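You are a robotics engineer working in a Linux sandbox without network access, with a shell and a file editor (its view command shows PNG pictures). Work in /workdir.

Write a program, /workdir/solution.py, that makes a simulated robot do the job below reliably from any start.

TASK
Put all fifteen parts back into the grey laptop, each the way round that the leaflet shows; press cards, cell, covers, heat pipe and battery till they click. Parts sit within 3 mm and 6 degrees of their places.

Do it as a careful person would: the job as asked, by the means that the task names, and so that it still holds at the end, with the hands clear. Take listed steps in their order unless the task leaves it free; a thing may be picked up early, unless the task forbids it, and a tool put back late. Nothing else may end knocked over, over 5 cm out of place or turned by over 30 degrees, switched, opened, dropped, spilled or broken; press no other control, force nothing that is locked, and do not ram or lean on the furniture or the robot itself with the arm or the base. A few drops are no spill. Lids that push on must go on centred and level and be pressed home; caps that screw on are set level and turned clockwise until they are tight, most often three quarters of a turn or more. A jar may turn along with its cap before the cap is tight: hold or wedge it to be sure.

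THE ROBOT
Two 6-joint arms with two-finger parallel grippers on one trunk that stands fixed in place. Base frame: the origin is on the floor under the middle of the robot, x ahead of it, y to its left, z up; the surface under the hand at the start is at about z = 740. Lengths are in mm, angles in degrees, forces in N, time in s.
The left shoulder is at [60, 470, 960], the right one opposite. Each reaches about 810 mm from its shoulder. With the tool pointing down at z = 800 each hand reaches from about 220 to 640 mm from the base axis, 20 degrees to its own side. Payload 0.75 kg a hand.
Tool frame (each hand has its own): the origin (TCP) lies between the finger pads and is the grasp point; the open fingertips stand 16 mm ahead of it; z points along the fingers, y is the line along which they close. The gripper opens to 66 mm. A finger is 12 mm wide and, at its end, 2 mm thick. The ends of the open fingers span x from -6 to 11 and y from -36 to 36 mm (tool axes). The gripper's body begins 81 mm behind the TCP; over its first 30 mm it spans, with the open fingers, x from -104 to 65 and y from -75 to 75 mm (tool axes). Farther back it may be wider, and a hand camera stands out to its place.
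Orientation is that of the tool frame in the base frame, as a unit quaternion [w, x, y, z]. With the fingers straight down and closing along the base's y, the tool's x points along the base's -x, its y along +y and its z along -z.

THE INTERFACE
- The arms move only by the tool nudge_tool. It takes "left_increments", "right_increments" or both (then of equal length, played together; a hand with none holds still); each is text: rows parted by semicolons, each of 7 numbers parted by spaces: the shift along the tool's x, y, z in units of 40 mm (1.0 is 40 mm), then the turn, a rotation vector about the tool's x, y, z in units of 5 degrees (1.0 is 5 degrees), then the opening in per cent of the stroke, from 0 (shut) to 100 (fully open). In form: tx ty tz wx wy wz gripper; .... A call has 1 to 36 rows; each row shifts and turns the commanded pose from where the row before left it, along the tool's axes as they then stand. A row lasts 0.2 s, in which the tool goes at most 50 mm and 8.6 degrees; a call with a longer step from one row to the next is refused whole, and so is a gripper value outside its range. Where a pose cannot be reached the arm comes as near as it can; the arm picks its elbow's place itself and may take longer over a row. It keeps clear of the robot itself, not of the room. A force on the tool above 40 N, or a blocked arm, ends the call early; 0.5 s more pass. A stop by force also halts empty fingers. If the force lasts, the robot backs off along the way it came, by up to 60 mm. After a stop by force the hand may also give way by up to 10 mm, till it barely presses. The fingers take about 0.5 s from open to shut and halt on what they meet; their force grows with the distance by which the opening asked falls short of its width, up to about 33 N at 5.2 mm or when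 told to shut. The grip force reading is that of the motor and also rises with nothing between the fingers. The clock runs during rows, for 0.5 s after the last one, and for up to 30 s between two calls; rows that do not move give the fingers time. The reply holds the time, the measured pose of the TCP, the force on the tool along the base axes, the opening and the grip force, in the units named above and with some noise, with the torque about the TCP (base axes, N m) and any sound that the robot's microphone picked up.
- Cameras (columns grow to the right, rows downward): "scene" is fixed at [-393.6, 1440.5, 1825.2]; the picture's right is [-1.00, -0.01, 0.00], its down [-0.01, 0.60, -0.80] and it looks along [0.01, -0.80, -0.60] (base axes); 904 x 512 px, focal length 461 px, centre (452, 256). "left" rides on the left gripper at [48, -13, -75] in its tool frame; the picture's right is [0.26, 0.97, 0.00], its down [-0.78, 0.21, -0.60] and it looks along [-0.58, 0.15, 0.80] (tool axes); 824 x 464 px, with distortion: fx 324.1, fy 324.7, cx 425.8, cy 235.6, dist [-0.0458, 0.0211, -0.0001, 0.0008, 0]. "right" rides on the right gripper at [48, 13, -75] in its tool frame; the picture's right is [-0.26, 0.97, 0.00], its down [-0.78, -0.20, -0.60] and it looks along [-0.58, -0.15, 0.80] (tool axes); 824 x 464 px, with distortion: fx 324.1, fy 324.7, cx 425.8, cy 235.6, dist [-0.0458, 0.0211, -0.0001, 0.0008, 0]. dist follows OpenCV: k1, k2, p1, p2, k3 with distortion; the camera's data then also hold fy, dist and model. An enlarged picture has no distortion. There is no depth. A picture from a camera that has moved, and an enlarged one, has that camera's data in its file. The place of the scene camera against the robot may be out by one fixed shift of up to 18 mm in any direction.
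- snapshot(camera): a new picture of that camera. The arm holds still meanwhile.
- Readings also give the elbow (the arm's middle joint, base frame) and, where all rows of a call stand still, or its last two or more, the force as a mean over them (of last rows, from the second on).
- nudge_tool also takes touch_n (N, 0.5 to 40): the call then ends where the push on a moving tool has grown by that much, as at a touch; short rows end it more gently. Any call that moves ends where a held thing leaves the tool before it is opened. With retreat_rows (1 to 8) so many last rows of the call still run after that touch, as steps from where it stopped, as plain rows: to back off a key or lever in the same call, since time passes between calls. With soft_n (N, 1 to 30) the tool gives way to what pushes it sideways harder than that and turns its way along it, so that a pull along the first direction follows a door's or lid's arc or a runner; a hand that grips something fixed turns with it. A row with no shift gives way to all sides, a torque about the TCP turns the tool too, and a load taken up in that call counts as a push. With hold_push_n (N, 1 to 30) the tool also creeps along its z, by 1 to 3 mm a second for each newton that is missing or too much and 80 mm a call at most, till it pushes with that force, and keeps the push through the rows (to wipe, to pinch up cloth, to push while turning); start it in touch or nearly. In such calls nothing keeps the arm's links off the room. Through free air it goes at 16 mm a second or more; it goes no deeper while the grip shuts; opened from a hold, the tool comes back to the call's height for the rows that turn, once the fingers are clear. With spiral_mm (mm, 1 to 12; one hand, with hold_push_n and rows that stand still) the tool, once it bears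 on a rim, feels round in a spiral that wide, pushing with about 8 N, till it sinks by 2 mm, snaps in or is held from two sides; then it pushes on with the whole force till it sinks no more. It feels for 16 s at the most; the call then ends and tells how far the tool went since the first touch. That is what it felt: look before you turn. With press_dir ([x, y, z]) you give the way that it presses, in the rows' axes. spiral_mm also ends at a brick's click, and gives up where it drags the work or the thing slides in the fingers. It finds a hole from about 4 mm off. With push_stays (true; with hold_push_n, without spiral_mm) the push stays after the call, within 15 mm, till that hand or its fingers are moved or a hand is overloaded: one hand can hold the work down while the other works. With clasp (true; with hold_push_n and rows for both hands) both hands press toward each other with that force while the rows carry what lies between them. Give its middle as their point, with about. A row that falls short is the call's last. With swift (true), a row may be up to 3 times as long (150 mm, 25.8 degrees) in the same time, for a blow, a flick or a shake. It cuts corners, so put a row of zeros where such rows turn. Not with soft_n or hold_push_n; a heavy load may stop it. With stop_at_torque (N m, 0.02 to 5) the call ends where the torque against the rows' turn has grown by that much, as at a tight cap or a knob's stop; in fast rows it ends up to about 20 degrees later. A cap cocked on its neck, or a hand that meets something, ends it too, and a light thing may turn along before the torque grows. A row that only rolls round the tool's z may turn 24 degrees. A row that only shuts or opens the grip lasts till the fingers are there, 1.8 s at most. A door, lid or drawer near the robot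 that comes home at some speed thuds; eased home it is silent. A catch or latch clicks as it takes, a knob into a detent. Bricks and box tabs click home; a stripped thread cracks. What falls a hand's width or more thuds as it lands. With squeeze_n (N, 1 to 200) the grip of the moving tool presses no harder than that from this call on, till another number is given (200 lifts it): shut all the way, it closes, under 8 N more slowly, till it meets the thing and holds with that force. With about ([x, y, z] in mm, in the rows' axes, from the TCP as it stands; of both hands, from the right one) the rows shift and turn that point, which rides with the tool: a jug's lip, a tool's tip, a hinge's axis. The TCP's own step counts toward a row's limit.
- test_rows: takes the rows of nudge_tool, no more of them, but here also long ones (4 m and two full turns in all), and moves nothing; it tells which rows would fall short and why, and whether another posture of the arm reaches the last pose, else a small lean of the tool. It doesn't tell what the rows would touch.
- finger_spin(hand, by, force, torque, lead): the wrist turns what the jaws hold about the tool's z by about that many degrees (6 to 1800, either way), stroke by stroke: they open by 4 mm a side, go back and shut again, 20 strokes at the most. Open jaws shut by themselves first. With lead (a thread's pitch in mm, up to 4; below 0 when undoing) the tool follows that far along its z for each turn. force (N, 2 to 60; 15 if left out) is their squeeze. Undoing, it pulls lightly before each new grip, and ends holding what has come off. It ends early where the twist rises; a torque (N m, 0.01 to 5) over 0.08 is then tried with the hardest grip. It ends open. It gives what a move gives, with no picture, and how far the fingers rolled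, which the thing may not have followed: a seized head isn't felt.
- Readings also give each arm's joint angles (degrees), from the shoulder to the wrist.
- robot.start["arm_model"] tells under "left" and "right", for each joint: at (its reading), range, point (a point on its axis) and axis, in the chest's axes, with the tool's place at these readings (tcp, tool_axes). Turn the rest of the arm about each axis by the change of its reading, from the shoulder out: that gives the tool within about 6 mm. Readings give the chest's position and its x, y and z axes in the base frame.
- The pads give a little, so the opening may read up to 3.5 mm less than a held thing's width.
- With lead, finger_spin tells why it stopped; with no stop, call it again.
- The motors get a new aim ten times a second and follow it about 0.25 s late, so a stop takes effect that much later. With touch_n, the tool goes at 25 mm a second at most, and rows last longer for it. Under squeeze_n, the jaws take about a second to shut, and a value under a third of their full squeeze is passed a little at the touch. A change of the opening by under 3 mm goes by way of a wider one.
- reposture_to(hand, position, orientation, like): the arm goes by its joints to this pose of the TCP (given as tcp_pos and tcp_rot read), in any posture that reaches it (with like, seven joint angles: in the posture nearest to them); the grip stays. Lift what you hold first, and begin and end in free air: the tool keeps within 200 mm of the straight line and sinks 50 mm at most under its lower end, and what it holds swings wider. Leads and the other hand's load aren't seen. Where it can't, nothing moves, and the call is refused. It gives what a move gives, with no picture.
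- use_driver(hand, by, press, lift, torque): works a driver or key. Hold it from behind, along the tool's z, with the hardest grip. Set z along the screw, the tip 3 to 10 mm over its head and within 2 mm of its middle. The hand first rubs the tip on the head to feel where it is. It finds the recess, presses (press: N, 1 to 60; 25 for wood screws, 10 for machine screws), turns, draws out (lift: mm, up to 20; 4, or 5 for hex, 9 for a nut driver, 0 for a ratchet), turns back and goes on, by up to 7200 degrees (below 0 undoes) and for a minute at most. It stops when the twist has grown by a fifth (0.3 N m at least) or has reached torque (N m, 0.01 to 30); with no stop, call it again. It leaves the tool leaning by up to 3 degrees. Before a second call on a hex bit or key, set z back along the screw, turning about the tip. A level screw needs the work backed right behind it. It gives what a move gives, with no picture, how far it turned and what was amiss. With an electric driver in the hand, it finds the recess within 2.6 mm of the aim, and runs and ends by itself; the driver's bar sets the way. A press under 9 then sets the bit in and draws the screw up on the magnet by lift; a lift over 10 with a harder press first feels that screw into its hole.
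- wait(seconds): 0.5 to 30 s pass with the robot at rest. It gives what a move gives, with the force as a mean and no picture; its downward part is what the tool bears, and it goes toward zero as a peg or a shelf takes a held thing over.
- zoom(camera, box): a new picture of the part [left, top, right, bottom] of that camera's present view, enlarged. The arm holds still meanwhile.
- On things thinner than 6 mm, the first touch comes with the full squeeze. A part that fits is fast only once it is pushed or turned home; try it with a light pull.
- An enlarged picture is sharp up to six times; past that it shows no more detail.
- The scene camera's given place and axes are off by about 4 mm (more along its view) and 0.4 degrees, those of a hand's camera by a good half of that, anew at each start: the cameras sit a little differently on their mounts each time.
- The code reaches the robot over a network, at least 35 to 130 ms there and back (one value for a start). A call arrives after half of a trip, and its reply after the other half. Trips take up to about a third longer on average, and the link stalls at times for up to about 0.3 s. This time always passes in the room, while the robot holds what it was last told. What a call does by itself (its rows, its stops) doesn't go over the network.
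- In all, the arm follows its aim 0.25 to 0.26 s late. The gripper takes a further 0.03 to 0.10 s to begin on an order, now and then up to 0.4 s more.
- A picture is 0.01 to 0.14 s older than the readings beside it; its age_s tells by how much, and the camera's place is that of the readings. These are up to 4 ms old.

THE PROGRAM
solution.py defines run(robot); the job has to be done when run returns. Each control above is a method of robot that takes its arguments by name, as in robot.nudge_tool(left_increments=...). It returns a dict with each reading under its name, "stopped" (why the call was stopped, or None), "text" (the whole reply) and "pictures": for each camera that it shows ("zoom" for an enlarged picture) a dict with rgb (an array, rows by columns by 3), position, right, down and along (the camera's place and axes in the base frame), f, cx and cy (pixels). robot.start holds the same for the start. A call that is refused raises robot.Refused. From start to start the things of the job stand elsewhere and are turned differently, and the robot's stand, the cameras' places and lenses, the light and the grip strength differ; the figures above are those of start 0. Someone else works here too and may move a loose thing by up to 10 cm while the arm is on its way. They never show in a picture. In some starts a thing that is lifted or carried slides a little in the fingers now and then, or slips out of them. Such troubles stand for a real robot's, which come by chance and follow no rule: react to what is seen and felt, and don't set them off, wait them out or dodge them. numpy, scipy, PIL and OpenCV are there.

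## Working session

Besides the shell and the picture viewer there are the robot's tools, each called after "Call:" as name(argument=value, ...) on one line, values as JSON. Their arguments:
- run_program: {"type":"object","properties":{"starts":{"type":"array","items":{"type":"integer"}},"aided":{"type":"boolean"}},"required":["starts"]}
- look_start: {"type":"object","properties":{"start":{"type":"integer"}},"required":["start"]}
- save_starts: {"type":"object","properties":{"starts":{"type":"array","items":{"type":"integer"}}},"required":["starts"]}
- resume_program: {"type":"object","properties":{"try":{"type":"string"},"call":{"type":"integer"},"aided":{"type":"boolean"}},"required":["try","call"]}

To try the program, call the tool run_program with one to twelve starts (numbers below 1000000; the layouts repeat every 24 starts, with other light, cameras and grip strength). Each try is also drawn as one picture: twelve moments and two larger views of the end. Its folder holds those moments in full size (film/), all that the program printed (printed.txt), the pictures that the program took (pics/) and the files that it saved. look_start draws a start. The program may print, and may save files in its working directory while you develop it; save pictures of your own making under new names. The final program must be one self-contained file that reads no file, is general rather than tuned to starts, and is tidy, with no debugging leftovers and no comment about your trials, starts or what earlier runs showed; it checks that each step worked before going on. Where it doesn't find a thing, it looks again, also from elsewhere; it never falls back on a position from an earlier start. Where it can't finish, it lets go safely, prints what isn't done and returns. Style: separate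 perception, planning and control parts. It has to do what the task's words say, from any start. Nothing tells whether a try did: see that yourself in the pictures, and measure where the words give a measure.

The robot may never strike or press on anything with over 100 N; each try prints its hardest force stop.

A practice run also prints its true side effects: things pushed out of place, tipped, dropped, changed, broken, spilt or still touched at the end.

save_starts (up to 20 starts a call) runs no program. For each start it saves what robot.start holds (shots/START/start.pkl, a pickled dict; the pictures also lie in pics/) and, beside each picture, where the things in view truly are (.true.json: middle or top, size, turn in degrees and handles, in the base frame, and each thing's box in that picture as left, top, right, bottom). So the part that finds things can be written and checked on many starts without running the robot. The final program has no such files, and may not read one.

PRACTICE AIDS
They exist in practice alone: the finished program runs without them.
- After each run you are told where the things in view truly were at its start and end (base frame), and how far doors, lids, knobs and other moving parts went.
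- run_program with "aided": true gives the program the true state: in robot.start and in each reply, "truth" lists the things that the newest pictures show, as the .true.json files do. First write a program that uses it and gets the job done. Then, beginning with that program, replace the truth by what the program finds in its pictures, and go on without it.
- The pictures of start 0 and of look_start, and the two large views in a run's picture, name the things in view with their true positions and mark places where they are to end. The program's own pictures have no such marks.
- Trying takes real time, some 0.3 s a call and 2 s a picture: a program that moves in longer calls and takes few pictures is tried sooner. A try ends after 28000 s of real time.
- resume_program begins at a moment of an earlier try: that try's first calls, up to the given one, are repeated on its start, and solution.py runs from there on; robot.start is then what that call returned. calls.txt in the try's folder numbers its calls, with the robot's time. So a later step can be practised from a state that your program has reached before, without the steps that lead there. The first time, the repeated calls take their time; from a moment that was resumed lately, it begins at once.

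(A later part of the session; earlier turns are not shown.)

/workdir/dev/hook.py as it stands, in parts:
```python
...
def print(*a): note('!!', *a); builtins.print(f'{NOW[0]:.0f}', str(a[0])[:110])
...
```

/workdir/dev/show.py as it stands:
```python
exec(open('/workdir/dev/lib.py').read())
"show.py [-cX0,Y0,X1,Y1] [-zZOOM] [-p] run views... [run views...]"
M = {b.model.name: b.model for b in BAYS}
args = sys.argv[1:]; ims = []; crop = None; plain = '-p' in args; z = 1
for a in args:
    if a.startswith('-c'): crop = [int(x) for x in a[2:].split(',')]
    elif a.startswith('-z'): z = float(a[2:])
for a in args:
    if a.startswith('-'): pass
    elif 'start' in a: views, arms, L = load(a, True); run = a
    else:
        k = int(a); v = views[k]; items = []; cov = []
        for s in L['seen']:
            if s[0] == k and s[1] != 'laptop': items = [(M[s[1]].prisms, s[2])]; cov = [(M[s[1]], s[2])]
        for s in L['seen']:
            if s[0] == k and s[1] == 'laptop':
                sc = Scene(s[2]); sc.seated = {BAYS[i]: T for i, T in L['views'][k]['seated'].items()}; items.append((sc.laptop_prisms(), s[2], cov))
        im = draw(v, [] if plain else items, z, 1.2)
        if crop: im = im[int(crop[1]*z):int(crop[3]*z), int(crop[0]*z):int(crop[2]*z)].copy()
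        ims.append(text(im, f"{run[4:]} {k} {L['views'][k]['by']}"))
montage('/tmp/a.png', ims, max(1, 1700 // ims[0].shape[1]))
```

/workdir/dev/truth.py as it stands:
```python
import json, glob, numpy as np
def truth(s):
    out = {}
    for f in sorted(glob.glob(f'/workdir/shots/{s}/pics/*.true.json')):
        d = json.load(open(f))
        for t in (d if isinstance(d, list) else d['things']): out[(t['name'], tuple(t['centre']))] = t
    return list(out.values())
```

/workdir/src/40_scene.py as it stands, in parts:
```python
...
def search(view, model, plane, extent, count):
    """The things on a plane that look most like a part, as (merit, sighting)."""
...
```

View /tmp/a.png

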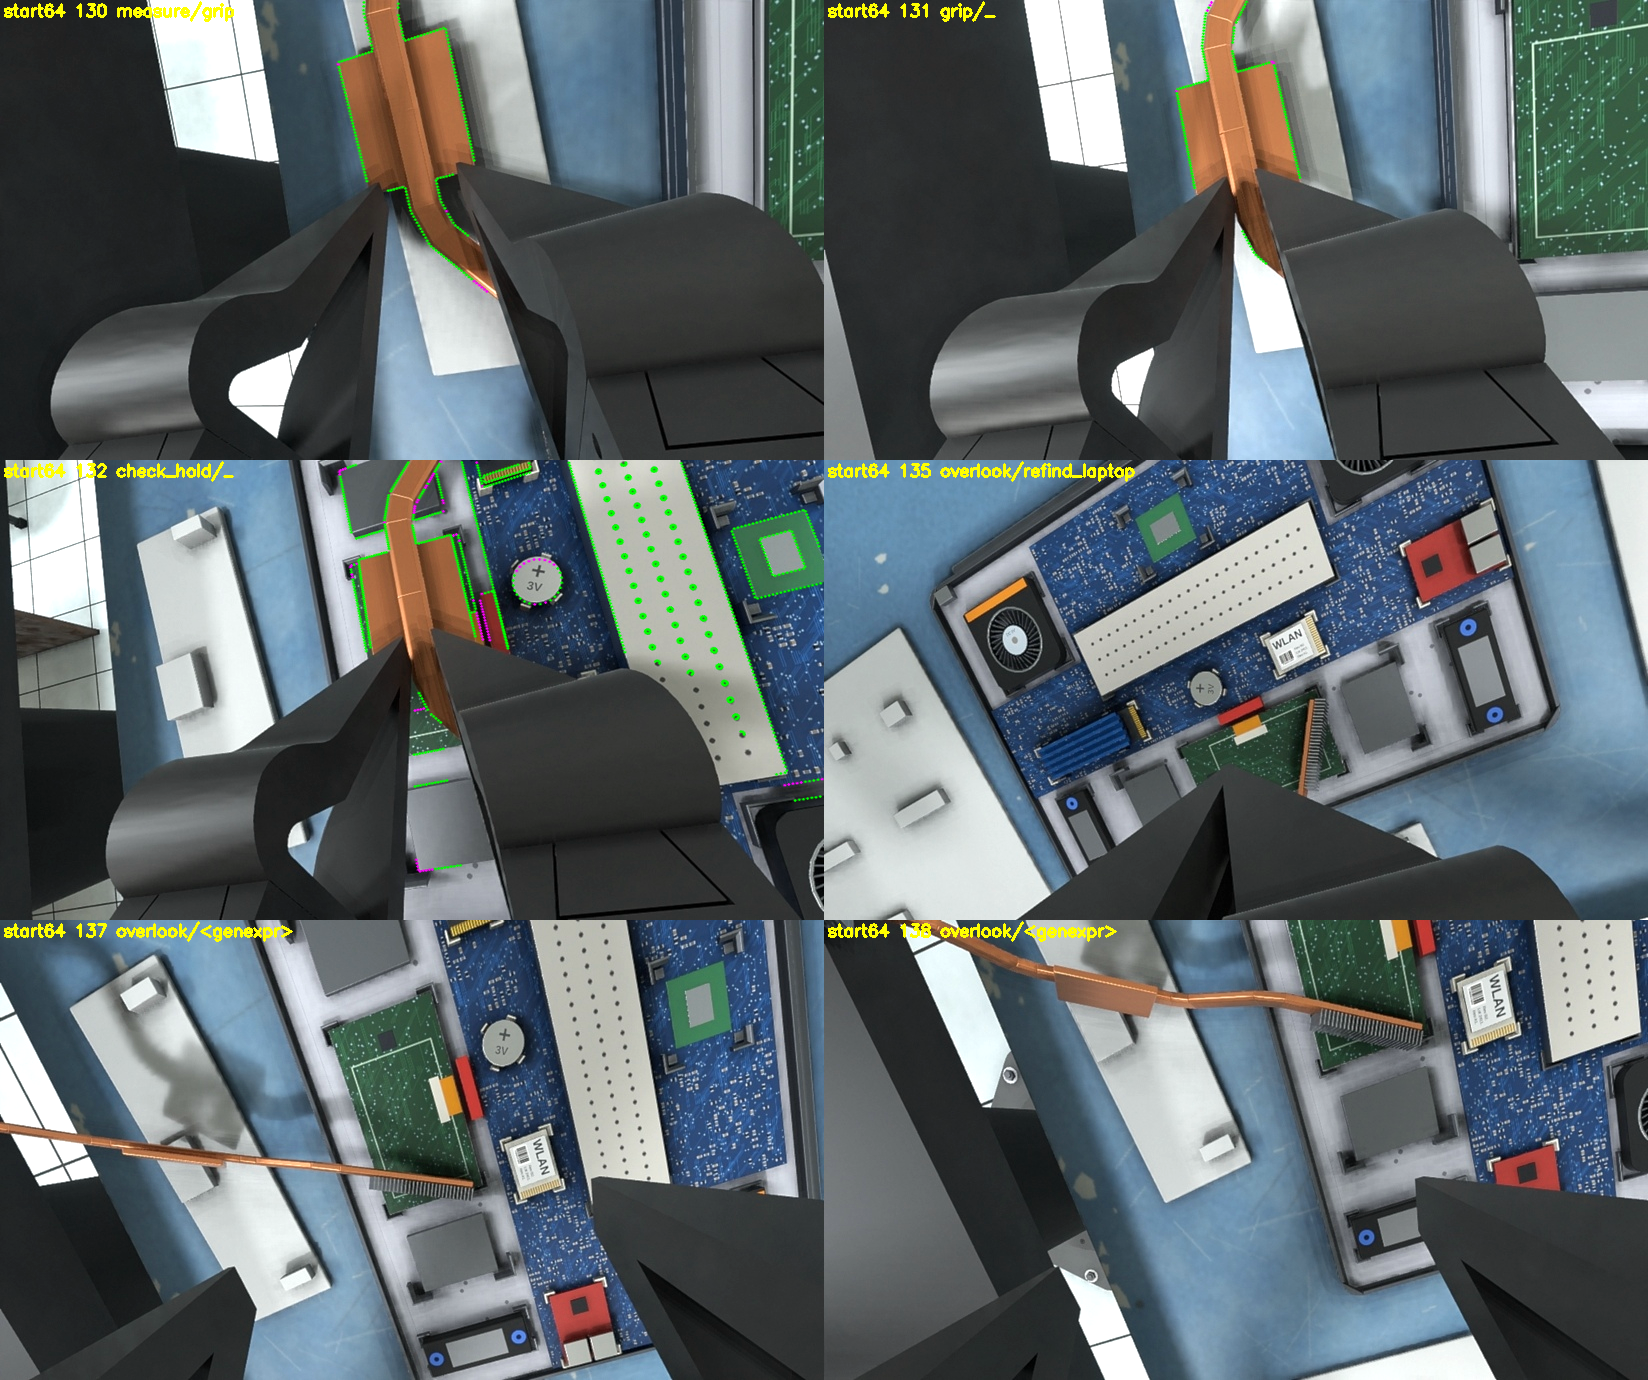

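```bash
cd /workdir && python - <<'E'
import glob,re
for f in sorted(glob.glob('runs/01[5-9]_*/notes.txt')):
    L=open(f).read().split('\n')
    for i,l in enumerate(L):
        if 'PICK heat pipe' in l:
            seg=[]
            for m in L[i+1:]:
                if 'PICK' in m or '==' in m: break
                seg.append(m)
            held=[m for m in seg if 'held gap' in m]
            sw=[float(re.findall(r'\[([^\]]*)\]',m)[1].split()[1]) for m in seg if 'inhand' in m]
            land=[m.split()[-3] for m in seg if 'land at' in m]
            print(f[5:16], l.split('pipe')[1].replace('spin 0 ','').replace('cost ','c').replace('pitch ','p').replace('width ','w'), '|', held and held[0].split('part')[1].split('turn')[0], 'T',land,[round(s) for s in sw], '!!' if any('!!' in m for m in seg) else '')
E
```

```text
016_start22  [253. -59. 752.] right c1.7 p27 w36 at [-0.  0.  1.] |  [[5.9, 0.0, -0.9], [-3.2, 0.0, 3.5]]  T ['77.'] [0, 1, 1, 1] 
016_start23  [359.  31. 752.] left c14.0 p35 w10 at [-22.   0.   7.] |  [[-25.9, -0.0, 3.4], [-17.8, 0.1, 9.3]]  T ['75.91'] [1, 0, 0, 1, 1] 
017_start26  [352. -27. 752.] right c5.9 p32 w10 at [22.  0.  7.] |  [[26.3, -0.1, 4.4], [17.8, -0.0, 9.8]]  T ['76.93'] [0, -1, 0, 0] 
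017_start28  [401.  37. 752.] left c27.5 p32 w10 at [-22.   0.   9.] | [] T [] [] !!
017_start28  [403.  34. 752.] left c29.0 p32 w10 at [-22.   0.   9.] | [] T [] [] !!
017_start28  [404.  34. 752.] left c30.5 p32 w10 at [-22.   0.   9.] | [] T [] [] !!
017_start28  [404.  34. 752.] left c32.0 p32 w10 at [-22.   0.   9.] | [] T [] [] !!
017_start28  [403.  34. 752.] left c33.5 p32 w10 at [-22.   0.   9.] | [] T [] [] !!
017_start28  [404.  34. 752.] left c34.1 p27 w36 at [3. 0. 1.] | [] T [] [] !!
017_start28  [402.  33. 752.] left c34.7 p-33 w10 at [-22.  -0.   9.] | [] T [] [] !!
017_start28  [401.  33. 752.] left c34.9 p27 w36 at [-3.  0.  1.] | [] T [] [] !!
017_start28  [401.  33. 752.] left c35.3 p21 w36 at [9. 0. 1.] | [] T [] [] !!
017_start29  [344.  29. 752.] right c7.8 p32 w10 at [22.  0.  7.] |  [[27.0, 0.1, 4.6], [18.6, 0.2, 10.0]]  T ['76.73'] [-1, 1, 0, 0, 0] 
017_start36  [310. 100. 752.] left c1.6 p32 w36 at [4. 0. 2.] |  [[-0.2, -0.0, -0.9], [8.5, 0.0, 4.2]]  T ['77.'] [0, 0, 0, 0] 
017_start37  [343. 118. 752.] left c1.0 p27 w36 at [3. 0. 1.] |  [[-0.6, 0.1, -1.4], [8.4, 0.1, 3.1]]  T ['77.'] [0, 0, 0, 0] 
017_start38  [347. -29. 752.] right c9.9 p35 w10 at [22.  0.  7.] |  [[25.8, -0.0, 3.3], [17.5, -0.0, 8.8]]  T ['76.73'] [-1, 0, 0, 0] 
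017_start40  [244.  40. 752.] right c3.2 p32 w10 at [22.  0.  7.] |  [[26.2, -0.1, 4.2], [17.7, -0.1, 9.4]]  T ['77.'] [0, 0, 0] 
017_start41  [279. -46. 752.] right c2.9 p27 w10 at [23.  0.  6.] |  [[28.1, -0.3, 3.9], [19.1, -0.3, 8.4]]  T ['77.'] [0, 1, 0, 0] 
017_start42  [258.  96. 752.] left c0.6 p14 w36 at [2. 0. 0.] |  [[-2.2, 0.1, -0.7], [7.6, 0.1, 1.7]]  T ['77.'] [0, 0, 0, 1] 
017_start45  [312.  65. 752.] left c2.2 p35 w36 at [-2.  0.  2.] |  [[-6.6, 0.0, -1.4], [1.7, 0.0, 4.1]]  T ['77.'] [-1, 0, -1, 0] 
017_start46  [253. -58. 752.] right c1.7 p27 w36 at [-0.  0.  1.] |  [[4.8, 0.1, -0.6], [-4.3, 0.1, 3.6]]  T ['77.'] [1, 0, 0, 1] 
017_start47  [359.  32. 752.] left c7.5 p27 w10 at [-23.   0.   6.] |  [[-28.6, 0.4, 4.8], [-19.7, 0.4, 9.3]]  T ['76.73'] [1, 0, 0, 1, 1] !!
017_start47  [569.  82. 756.] left c8.7 p32 w10 at [-9.  0.  7.] | [] T [] [] 
017_start47  [565.  88. 755.] left c8.5 p32 w10 at [-9.  0.  7.] | [] T [] [] 
017_start47  [563.  88. 756.] left c8.5 p32 w10 at [-9.  0.  7.] | [] T [] [] 
017_start47  [562.  88. 756.] left c8.4 p32 w10 at [-9.  0.  7.] | [] T [] [] !!
017_start47  [555.  76. 755.] left c7.9 p27 w10 at [-23.   0.   6.] | [] T [] [] !!
017_start47  [562.  88. 756.] left c8.0 p27 w10 at [-23.   0.   6.] | [] T [] [] 
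017_start47  [562.  88. 756.] left c8.0 p27 w10 at [-23.   0.   6.] | [] T [] [] 
017_start47  [562.  88. 756.] left c8.0 p27 w10 at [-23.   0.   6.] | [] T [] [] 
018_start48  [254.  -0. 752.] left c0.8 p21 w36 at [3. 0. 1.] |  [[-0.8, 0.0, 0.5], [8.5, -0.0, 4.1]]  T ['0'] [0, 0, 0, 0] 
018_start49  [307.  -5. 752.] right c6.5 p35 w10 at [22.  0.  7.] |  [[24.9, 0.0, 5.3], [16.6, -0.0, 10.9]]  T ['5'] [0, -1, 0, 0] 
018_start50  [351. -25. 752.] right c6.4 p35 w10 at [22.  0.  7.] |  [[25.9, -0.0, 4.9], [17.7, 0.0, 10.6]]  T ['5'] [0, -1, 0, 0] 
018_start51  [305. -12. 752.] right c7.6 p38 w10 at [22.  0.  7.] |  [[25.8, -0.1, 5.1], [17.8, 0.0, 11.1]]  T ['5'] [0, -1, 0, 0] 
018_start52  [399.  36. 752.] left c14.9 p21 w10 at [-23.   0.   6.] |  [[-27.2, -0.1, 3.9], [-17.9, -0.1, 7.8]]  T ['25'] [1, 0, 0, 1, 0, 0, 0] 
018_start53  [345.  29. 752.] right c8.1 p32 w10 at [22.  0.  7.] |  [[26.5, -0.0, 4.3], [18.1, 0.0, 9.6]]  T ['10'] [-1, 0, 0, 0, 0] 
018_start54  [257.  44. 752.] left c0.5 p21 w36 at [3. 0. 1.] |  [[-2.9, 0.1, -0.9], [6.4, 0.1, 2.8]]  T ['0'] [0, 0, 0, 0] 
018_start55  [256. 138. 752.] left c0.1 p14 w36 at [2. 0. 0.] |  [[-1.1, 0.2, 0.3], [8.7, 0.2, 2.6]]  T ['0'] [-1, 0, 0, 0] 
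018_start56  [307. -65. 752.] right c5.6 p35 w10 at [22.  0.  7.] |  [[25.5, -0.0, 5.2], [17.3, -0.0, 10.8]]  T ['5'] [1, -1, 0, -1] 
018_start61  [342. 117. 752.] left c1.1 p27 w36 at [3. 0. 1.] |  [[-0.4, 0.1, -0.9], [8.6, 0.1, 3.5]]  T ['0'] [0, 0, -1, 0] 
018_start62  [348. -29. 752.] right c10.0 p27 w10 at [23.  0.  6.] |  [[28.2, -0.1, 3.8], [19.3, -0.1, 8.3]]  T ['10'] [0, -5, -1, 0, 1] 
018_start71  [359.  29. 752.] left c7.6 p27 w10 at [-23.   0.   6.] |  [[-27.4, 0.3, 3.9], [-18.5, 0.3, 8.4]]  T ['10'] [1, 0, 0, 1] 
019_start57  [293.  -3. 752.] right c5.5 p32 w10 at [22.  0.  7.] |  [[25.9, -0.0, 4.3], [17.4, 0.0, 9.4]]  T ['5'] [1, -1, 0, 0, -2] 
019_start58  [305.  54. 752.] left c5.9 p32 w10 at [-22.   0.   7.] |  [[-26.7, 0.6, 4.6], [-18.1, 0.6, 9.7]]  T ['5'] [-1, 1, 0, 0, 1] 
019_start59  [255.  40. 752.] right c3.1 p32 w10 at [22.  0.  7.] |  [[26.0, 0.0, 4.2], [17.5, 0.0, 9.4]]  T ['0'] [0, -1, 1, 0] 
019_start60  [310. 100. 752.] left c1.4 p27 w36 at [-3.  0.  1.] |  [[-6.9, -0.0, -0.6], [2.0, 0.0, 3.9]]  T ['0'] [0, 0, 1, 0] 
019_start63  [308.  98. 752.] left c1.7 p27 w36 at [-3.  0.  1.] |  [[-8.8, -0.0, -1.4], [0.3, 0.1, 2.7]]  T ['0'] [-1, 0, 0, 0] 
019_start64  [243.  42. 752.] right c3.3 p32 w10 at [22.  0.  7.] |  [[24.4, -0.1, 5.6], [17.0, -0.2, 12.3]]  T [] [-10, -9, -8, 0] !!
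019_start64  [277.  23. 752.] right c2.9 p32 w10 at [22.  0.  7.] | [] T [] [] !!
019_start65  [279. -46. 752.] right c2.6 p38 w36 at [2. 0. 2.] |  [[6.2, -0.0, -0.9], [-1.8, -0.0, 5.1]]  T ['0'] [0, 0, 0, 0] 
019_start66  [257.  95. 752.] left c0.6 p14 w36 at [2. 0. 0.] |  [[-3.2, 0.1, -0.9], [6.5, -0.0, 1.5]]  T ['0'] [0, 0, 0, 0] 
019_start67  [295.  52. 752.] left c4.1 p38 w10 at [-22.   0.   7.] |  [[-26.1, 0.2, 4.5], [-18.1, 0.1, 10.5]]  T ['0'] [0, 1, 0, 0] 
019_start68  [254.   6. 752.] left c0.8 p21 w36 at [3. 0. 1.] |  [[-2.5, 0.1, -1.0], [6.9, 0.2, 2.4]]  T ['0'] [-1, 0, 0, 0] 
019_start69  [310.  66. 752.] left c1.7 p35 w36 at [-2.  0.  2.] |  [[-6.9, -0.1, -0.7], [1.4, -0.0, 4.9]]  T ['0'] [0, 0, 0, 0] 
019_start70  [253. -58. 752.] right c1.7 p27 w36 at [-0.  0.  1.] |  [[4.2, 0.0, -0.7], [-4.7, 0.1, 3.8]]  T ['0'] [1, 1, 0, 1] 
```

```bash
cd /workdir && export OMP_NUM_THREADS=1; f=runs/019_start64/notes.txt; awk '$1>880 && $1<960' $f | cut -c1-150 | tail -22; python - <<'E'
import glob,re,numpy as np
np.set_printoptions(suppress=True,precision=2)
R={}
for f in sorted(glob.glob('/workdir/runs/019_*/notes.txt')):
    L=open(f).read().split('\n'); on=False
    for l in L:
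        if '== done 12' in l: on=True
        m=re.search(r'LIES (fan|speaker|touchpad) \[(.*?)\] \[(.*?)\]',l)
        if on and m: R.setdefault(m[1],[]).append([float(x) for x in (m[2]+' '+m[3]).split()])
for k,v in R.items(): v=np.array(v); print(k,len(v),'mean',v.mean(0),'sd',v.std(0),'max',np.abs(v).max(0))
E
grep -A9 "seems to have" runs/019_start58/notes.txt | cut -c1-130
```

```text
 902.3 #592     lean 12 [  2.6  -66.32  16.75] [4.3, -7.9, 12.6]
 903.6 #593     lean 17 [  2.22 -66.78  16.83] [0.5, -5.3, 16.3]
 904.6 #594     lean 0 [  2.32 -66.76  16.93] [1.3, -0.1, 6.3]
 907.9 #597     sight 174 0.82 525 [-0.06  0.08  0.09] [ 0.04 -0.06 -0.08] at [375.3  29.2 757.8] tilt 1.4
 907.9 #597     laptop 174 0.77 2022 [-0.04  0.06  0.15] [ 0.23  0.43 -0.  ] z 752.2
 907.9 #597   LIES battery [ 0.04 -0.02  0.02] [-0.03  0.   -0.03] 
 907.9 #597 PICK battery [375.  29. 757.] right cost 0.0 pitch 14 spin 0 width 56 at [-2.  0.  4.]
 918.2 #600     sight 175 0.80 581 [-1.26  0.48  0.69] [ 0.7  -0.69  0.22] at [374.1  29.7 757.8] tilt 1.7
 918.2 #600     sight 175 0.52 477 [-1.26  0.17  0.54] [-0.26  0.62  0.2 ] at [374.1  29.4 757.7] tilt 1.3
 918.2 #600     laptop 175 0.74 1333 [-1.23  0.75  0.2 ] [ 0.45 -0.35 -0.  ] z 752.4
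 920.4 #602     sight 176 0.82 578 [0.03 0.43 0.32] [ 0.    0.2  -0.04] at [374.1  30.2 758.1] tilt 1.7
 921.8 #603     creep 1 [-1.1  1.4  1.8 -0.1 -0.   0.3] -> [ 0.4  0.6  2.5 -0.3 -0.1 -0.3] 1.0
 923.0 #605     sight 177 0.81 563 [ 0.09 -0.15 -0.05] [ 0.02 -0.02  0.07] at [374.2  30.  758.1] tilt 1.7
 923.0 #605     creep 0 [-0.6 -0.5  0.8 -0.6 -0.   0. ] -> [-0.6 -0.5  0.8 -0.6 -0.   0. ] 1.7
 927.1 #607     heard None stopped stopped in row 4 (right hand): the held thing left the tool; the commanded pose is now the measured one nudge_tool
 927.1 #607 !! battery: stopped in row 4 (right hand): the held thing left the tool; the commanded pose is now the measured one
 933.4 #612   discover [178] 2 [] missing ['heat pipe', 'battery']
 943.7 #615   discover [179] 2 [] missing ['heat pipe', 'battery']
 947.0 #617   discover [180] 2 [('heat pipe', 277, 23, -53)] missing ['battery']
 951.1 #619   discover [181] 1 [] missing ['battery']
 954.1 #621   discover [182] 1 [] missing ['battery']
 958.0 #623   discover [183] 1 [] missing ['battery']
fan 30 mean [-0.15  0.09  1.32  0.04 -0.04 -0.05] sd [0.32 0.23 0.78 0.39 0.58 0.16] max [0.97 0.63 2.27 1.13 1.42 0.57]
touchpad 12 mean [0.18 0.1  0.78 1.33 0.25 0.05] sd [0.37 0.13 0.69 0.24 0.29 0.14] max [0.91 0.26 1.73 1.78 0.81 0.26]
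speaker 24 mean [0.17 0.21 0.16 0.13 0.12 0.17] sd [0.3  0.31 1.11 0.61 0.41 0.26] max [0.61 1.07 2.1  1.93 0.85 0.77]
 686.3 #494 !! the fan seems to have shifted
 686.3 #494 == bay 3 fan state 14
 688.7 #496     sight 149 0.90 448 [ 0.25  0.21 -2.19] [ 0.14  0.07 -0.08] at [562.9 154.9 749.1] tilt 0.6
 688.7 #496     sight 149 0.49 448 [-1.9   2.22 -2.1 ] [0.05 0.29 1.2 ] at [560.8 156.9 749.2] tilt 0.6
 688.7 #496     sight 149 0.58 448 [-4.01  0.1  -1.97] [ 0.99 -0.29  1.14] at [558.7 154.8 749.3] tilt 1.3
 688.7 #496     sight 149 0.48 448 [-1.93 -1.86 -2.23] [-0.12 -0.11 -3.46] at [560.7 152.9 749. ] tilt 0.6
 688.7 #496     laptop 149 0.66 1461 [-0.21  0.76  0.32] [-0.44 -0.64 -0.  ] z 751.3
 688.7 #497     sight 150 0.88 448 [ 0.99 -0.52  3.25] [ 0.13  0.03 -0.06] at [563.9 154.4 752.3] tilt 0.6
 688.7 #497     laptop 150 0.64 1427 [ 0.77 -0.56  3.11] [-0.29 -0.74  0.  ] z 754.4
 688.7 #497   LIES fan [-0.11  0.1   0.17] [-0.02  0.13 -0.01] 
```

```bash
cd /workdir && export OMP_NUM_THREADS=1; python dev/show.py 019_start64 177 178 179 180; cat dev/disc.py | head -20; sed -n 1,40p dev/lib.py
```

```text
"disc.py run...: search merits on survey views against the truth"
exec(open('/workdir/dev/data.py').read())
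from multiprocessing import Pool
cv2.setNumThreads(1)
def survey_views(run):
    L = pickle.load(open(f'/workdir/runs/{run}/log.pkl', 'rb')); st = L['states'][0]; out = []
    for k, l in enumerate(L['views']):
        if l['tag'] == '':
            a = st['arms'][l['side']]; out.append(make_view({**l, 'offsets': a['offsets'], 'mount': a['mount']}, k))
    return out, st
def work(run):
    views, st = survey_views(run); T = true_parts(int(run.split('start')[1])); lines = [run]; t = time.time()
    for model in dict.fromkeys(b.model for b in BAYS):
        row = []
        for v in [v for v in views if (v.number in (5, 6, 11, 12)) != (model is HEAT_PIPE) and v.number < 13]:
            for value, s in search_view(v, model, 2 + 2 * sum(b.model is model for b in BAYS)):
                true = [p for p in T if p[0] is model and norm(p[1][:2, 3] - s.pose[:2, 3]) < 14]
                ok = true and (not model.period or abs(wrap(yaw_of(s.pose) - yaw_of(true[0][1]), model.period)) < 10)
                if s.length > 0.9 * sum(model.size[:2]) and (value > 0.45 or true): row.append((-value, f"{v.number}:{value:.2f}{'' if ok else '?' if true else 'X'}"))
        lines.append(f'  {model.name:14} ' + ' '.join(r[1] for r in sorted(row)))
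import glob, pickle, sys, json, time
import os
for _f in sorted(glob.glob(os.environ.get('SRC', '/workdir/src') + '/*.py')): exec(compile(open(_f).read(), _f, 'exec'))
np.set_printoptions(suppress=True, precision=2, linewidth=220)
exec(open('/workdir/dev/truth.py').read())
def save(f, im): cv2.imwrite(f, np.ascontiguousarray(np.clip(im, 0, 255).astype('u1')[..., ::-1]))
def _m(p, R): return pose(p, Rotation.from_matrix(np.array(R).T).as_matrix())
CAM = {'left': _m([47.6, -13, -75], [[0.257, 0.966, 0], [-0.775, 0.206, -0.598], [-0.578, 0.153, 0.802]]), 'right': _m([47.6, 12.6, -74.8], [[-0.257, 0.966, 0], [-0.775, -0.206, -0.598], [-0.578, -0.153, 0.802]])}
class FakeArm:
    def __init__(s, side, offsets=None, mount=None): s.side = side; s.offsets = np.zeros(6) if offsets is None else np.array(offsets); s.mount = CAM[side] if mount is None else mount
def draw(view, items, scale=1, gain=1):
    "items: (prisms, pose[, covers])"
    im = cv2.resize(np.clip(view.image * gain, 0, 255).astype('u1'), None, fx=scale, fy=scale, interpolation=cv2.INTER_CUBIC)
    for it in items:
        e = expected_edges(view, *it)
        if len(e.points) == 0: continue
        off, found = measure_edges(view.image, e, 3.0); found = ((abs(off) < 1.7) * found).max(1) > 0.5
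        for p, f in zip((e.pixels + 0.5) * scale - 0.5, found): cv2.circle(im, tuple((p * 16).astype(int)), 12, (0, 255, 0) if f else (255, 0, 255), -1, cv2.LINE_AA, 4)
    return im
def montage(f, ims, cols, scale=1):
    ims = [cv2.resize(np.clip(i, 0, 255).astype('u1'), None, fx=scale, fy=scale, interpolation=cv2.INTER_AREA) for i in ims]
    h = max(i.shape[0] for i in ims); w = max(i.shape[1] for i in ims)
    M = np.zeros(((len(ims) + cols - 1) // cols * h, cols * w, 3), np.uint8)
    for k, im in enumerate(ims): M[k // cols * h:k // cols * h + im.shape[0], k % cols * w:k % cols * w + im.shape[1]] = im
    save(f, M)
def text(im, s, y=16): cv2.putText(im, s, (3, y), 0, 0.55, (255, 255, 0), 2); return im
def make_view(l, k=0):
    a = FakeArm(l['side'], l['offsets'], l['mount']); a.given_mount = l['given']; K = l['lens']
    v = View(dict(rgb=cv2.imdecode(l['jpg'], 1), f=K[0, 0], cx=K[0, 2] + .5, cy=K[1, 2] + .5), a, l['joints'], l['gap']); v.tag = l['tag']; v.t = l['t']; v.number = k
    return v
class Lazy:
    def __init__(s, logs): s.logs = logs
    def __len__(s): return len(s.logs)
    def __getitem__(s, k): return make_view(s.logs[k], k)
def load(run, as_logged=True):
    L = pickle.load(open(f'/workdir/runs/{run}/log.pkl', 'rb'))
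    return Lazy(L['views']), None, L
def calib(views, arms):
    for a in arms.values(): calibrate_mount(a, [v for v in views if v.arm is a and v.tag in ('sweep', 'first', 'calib')])
    for v in views: v.locate()
```

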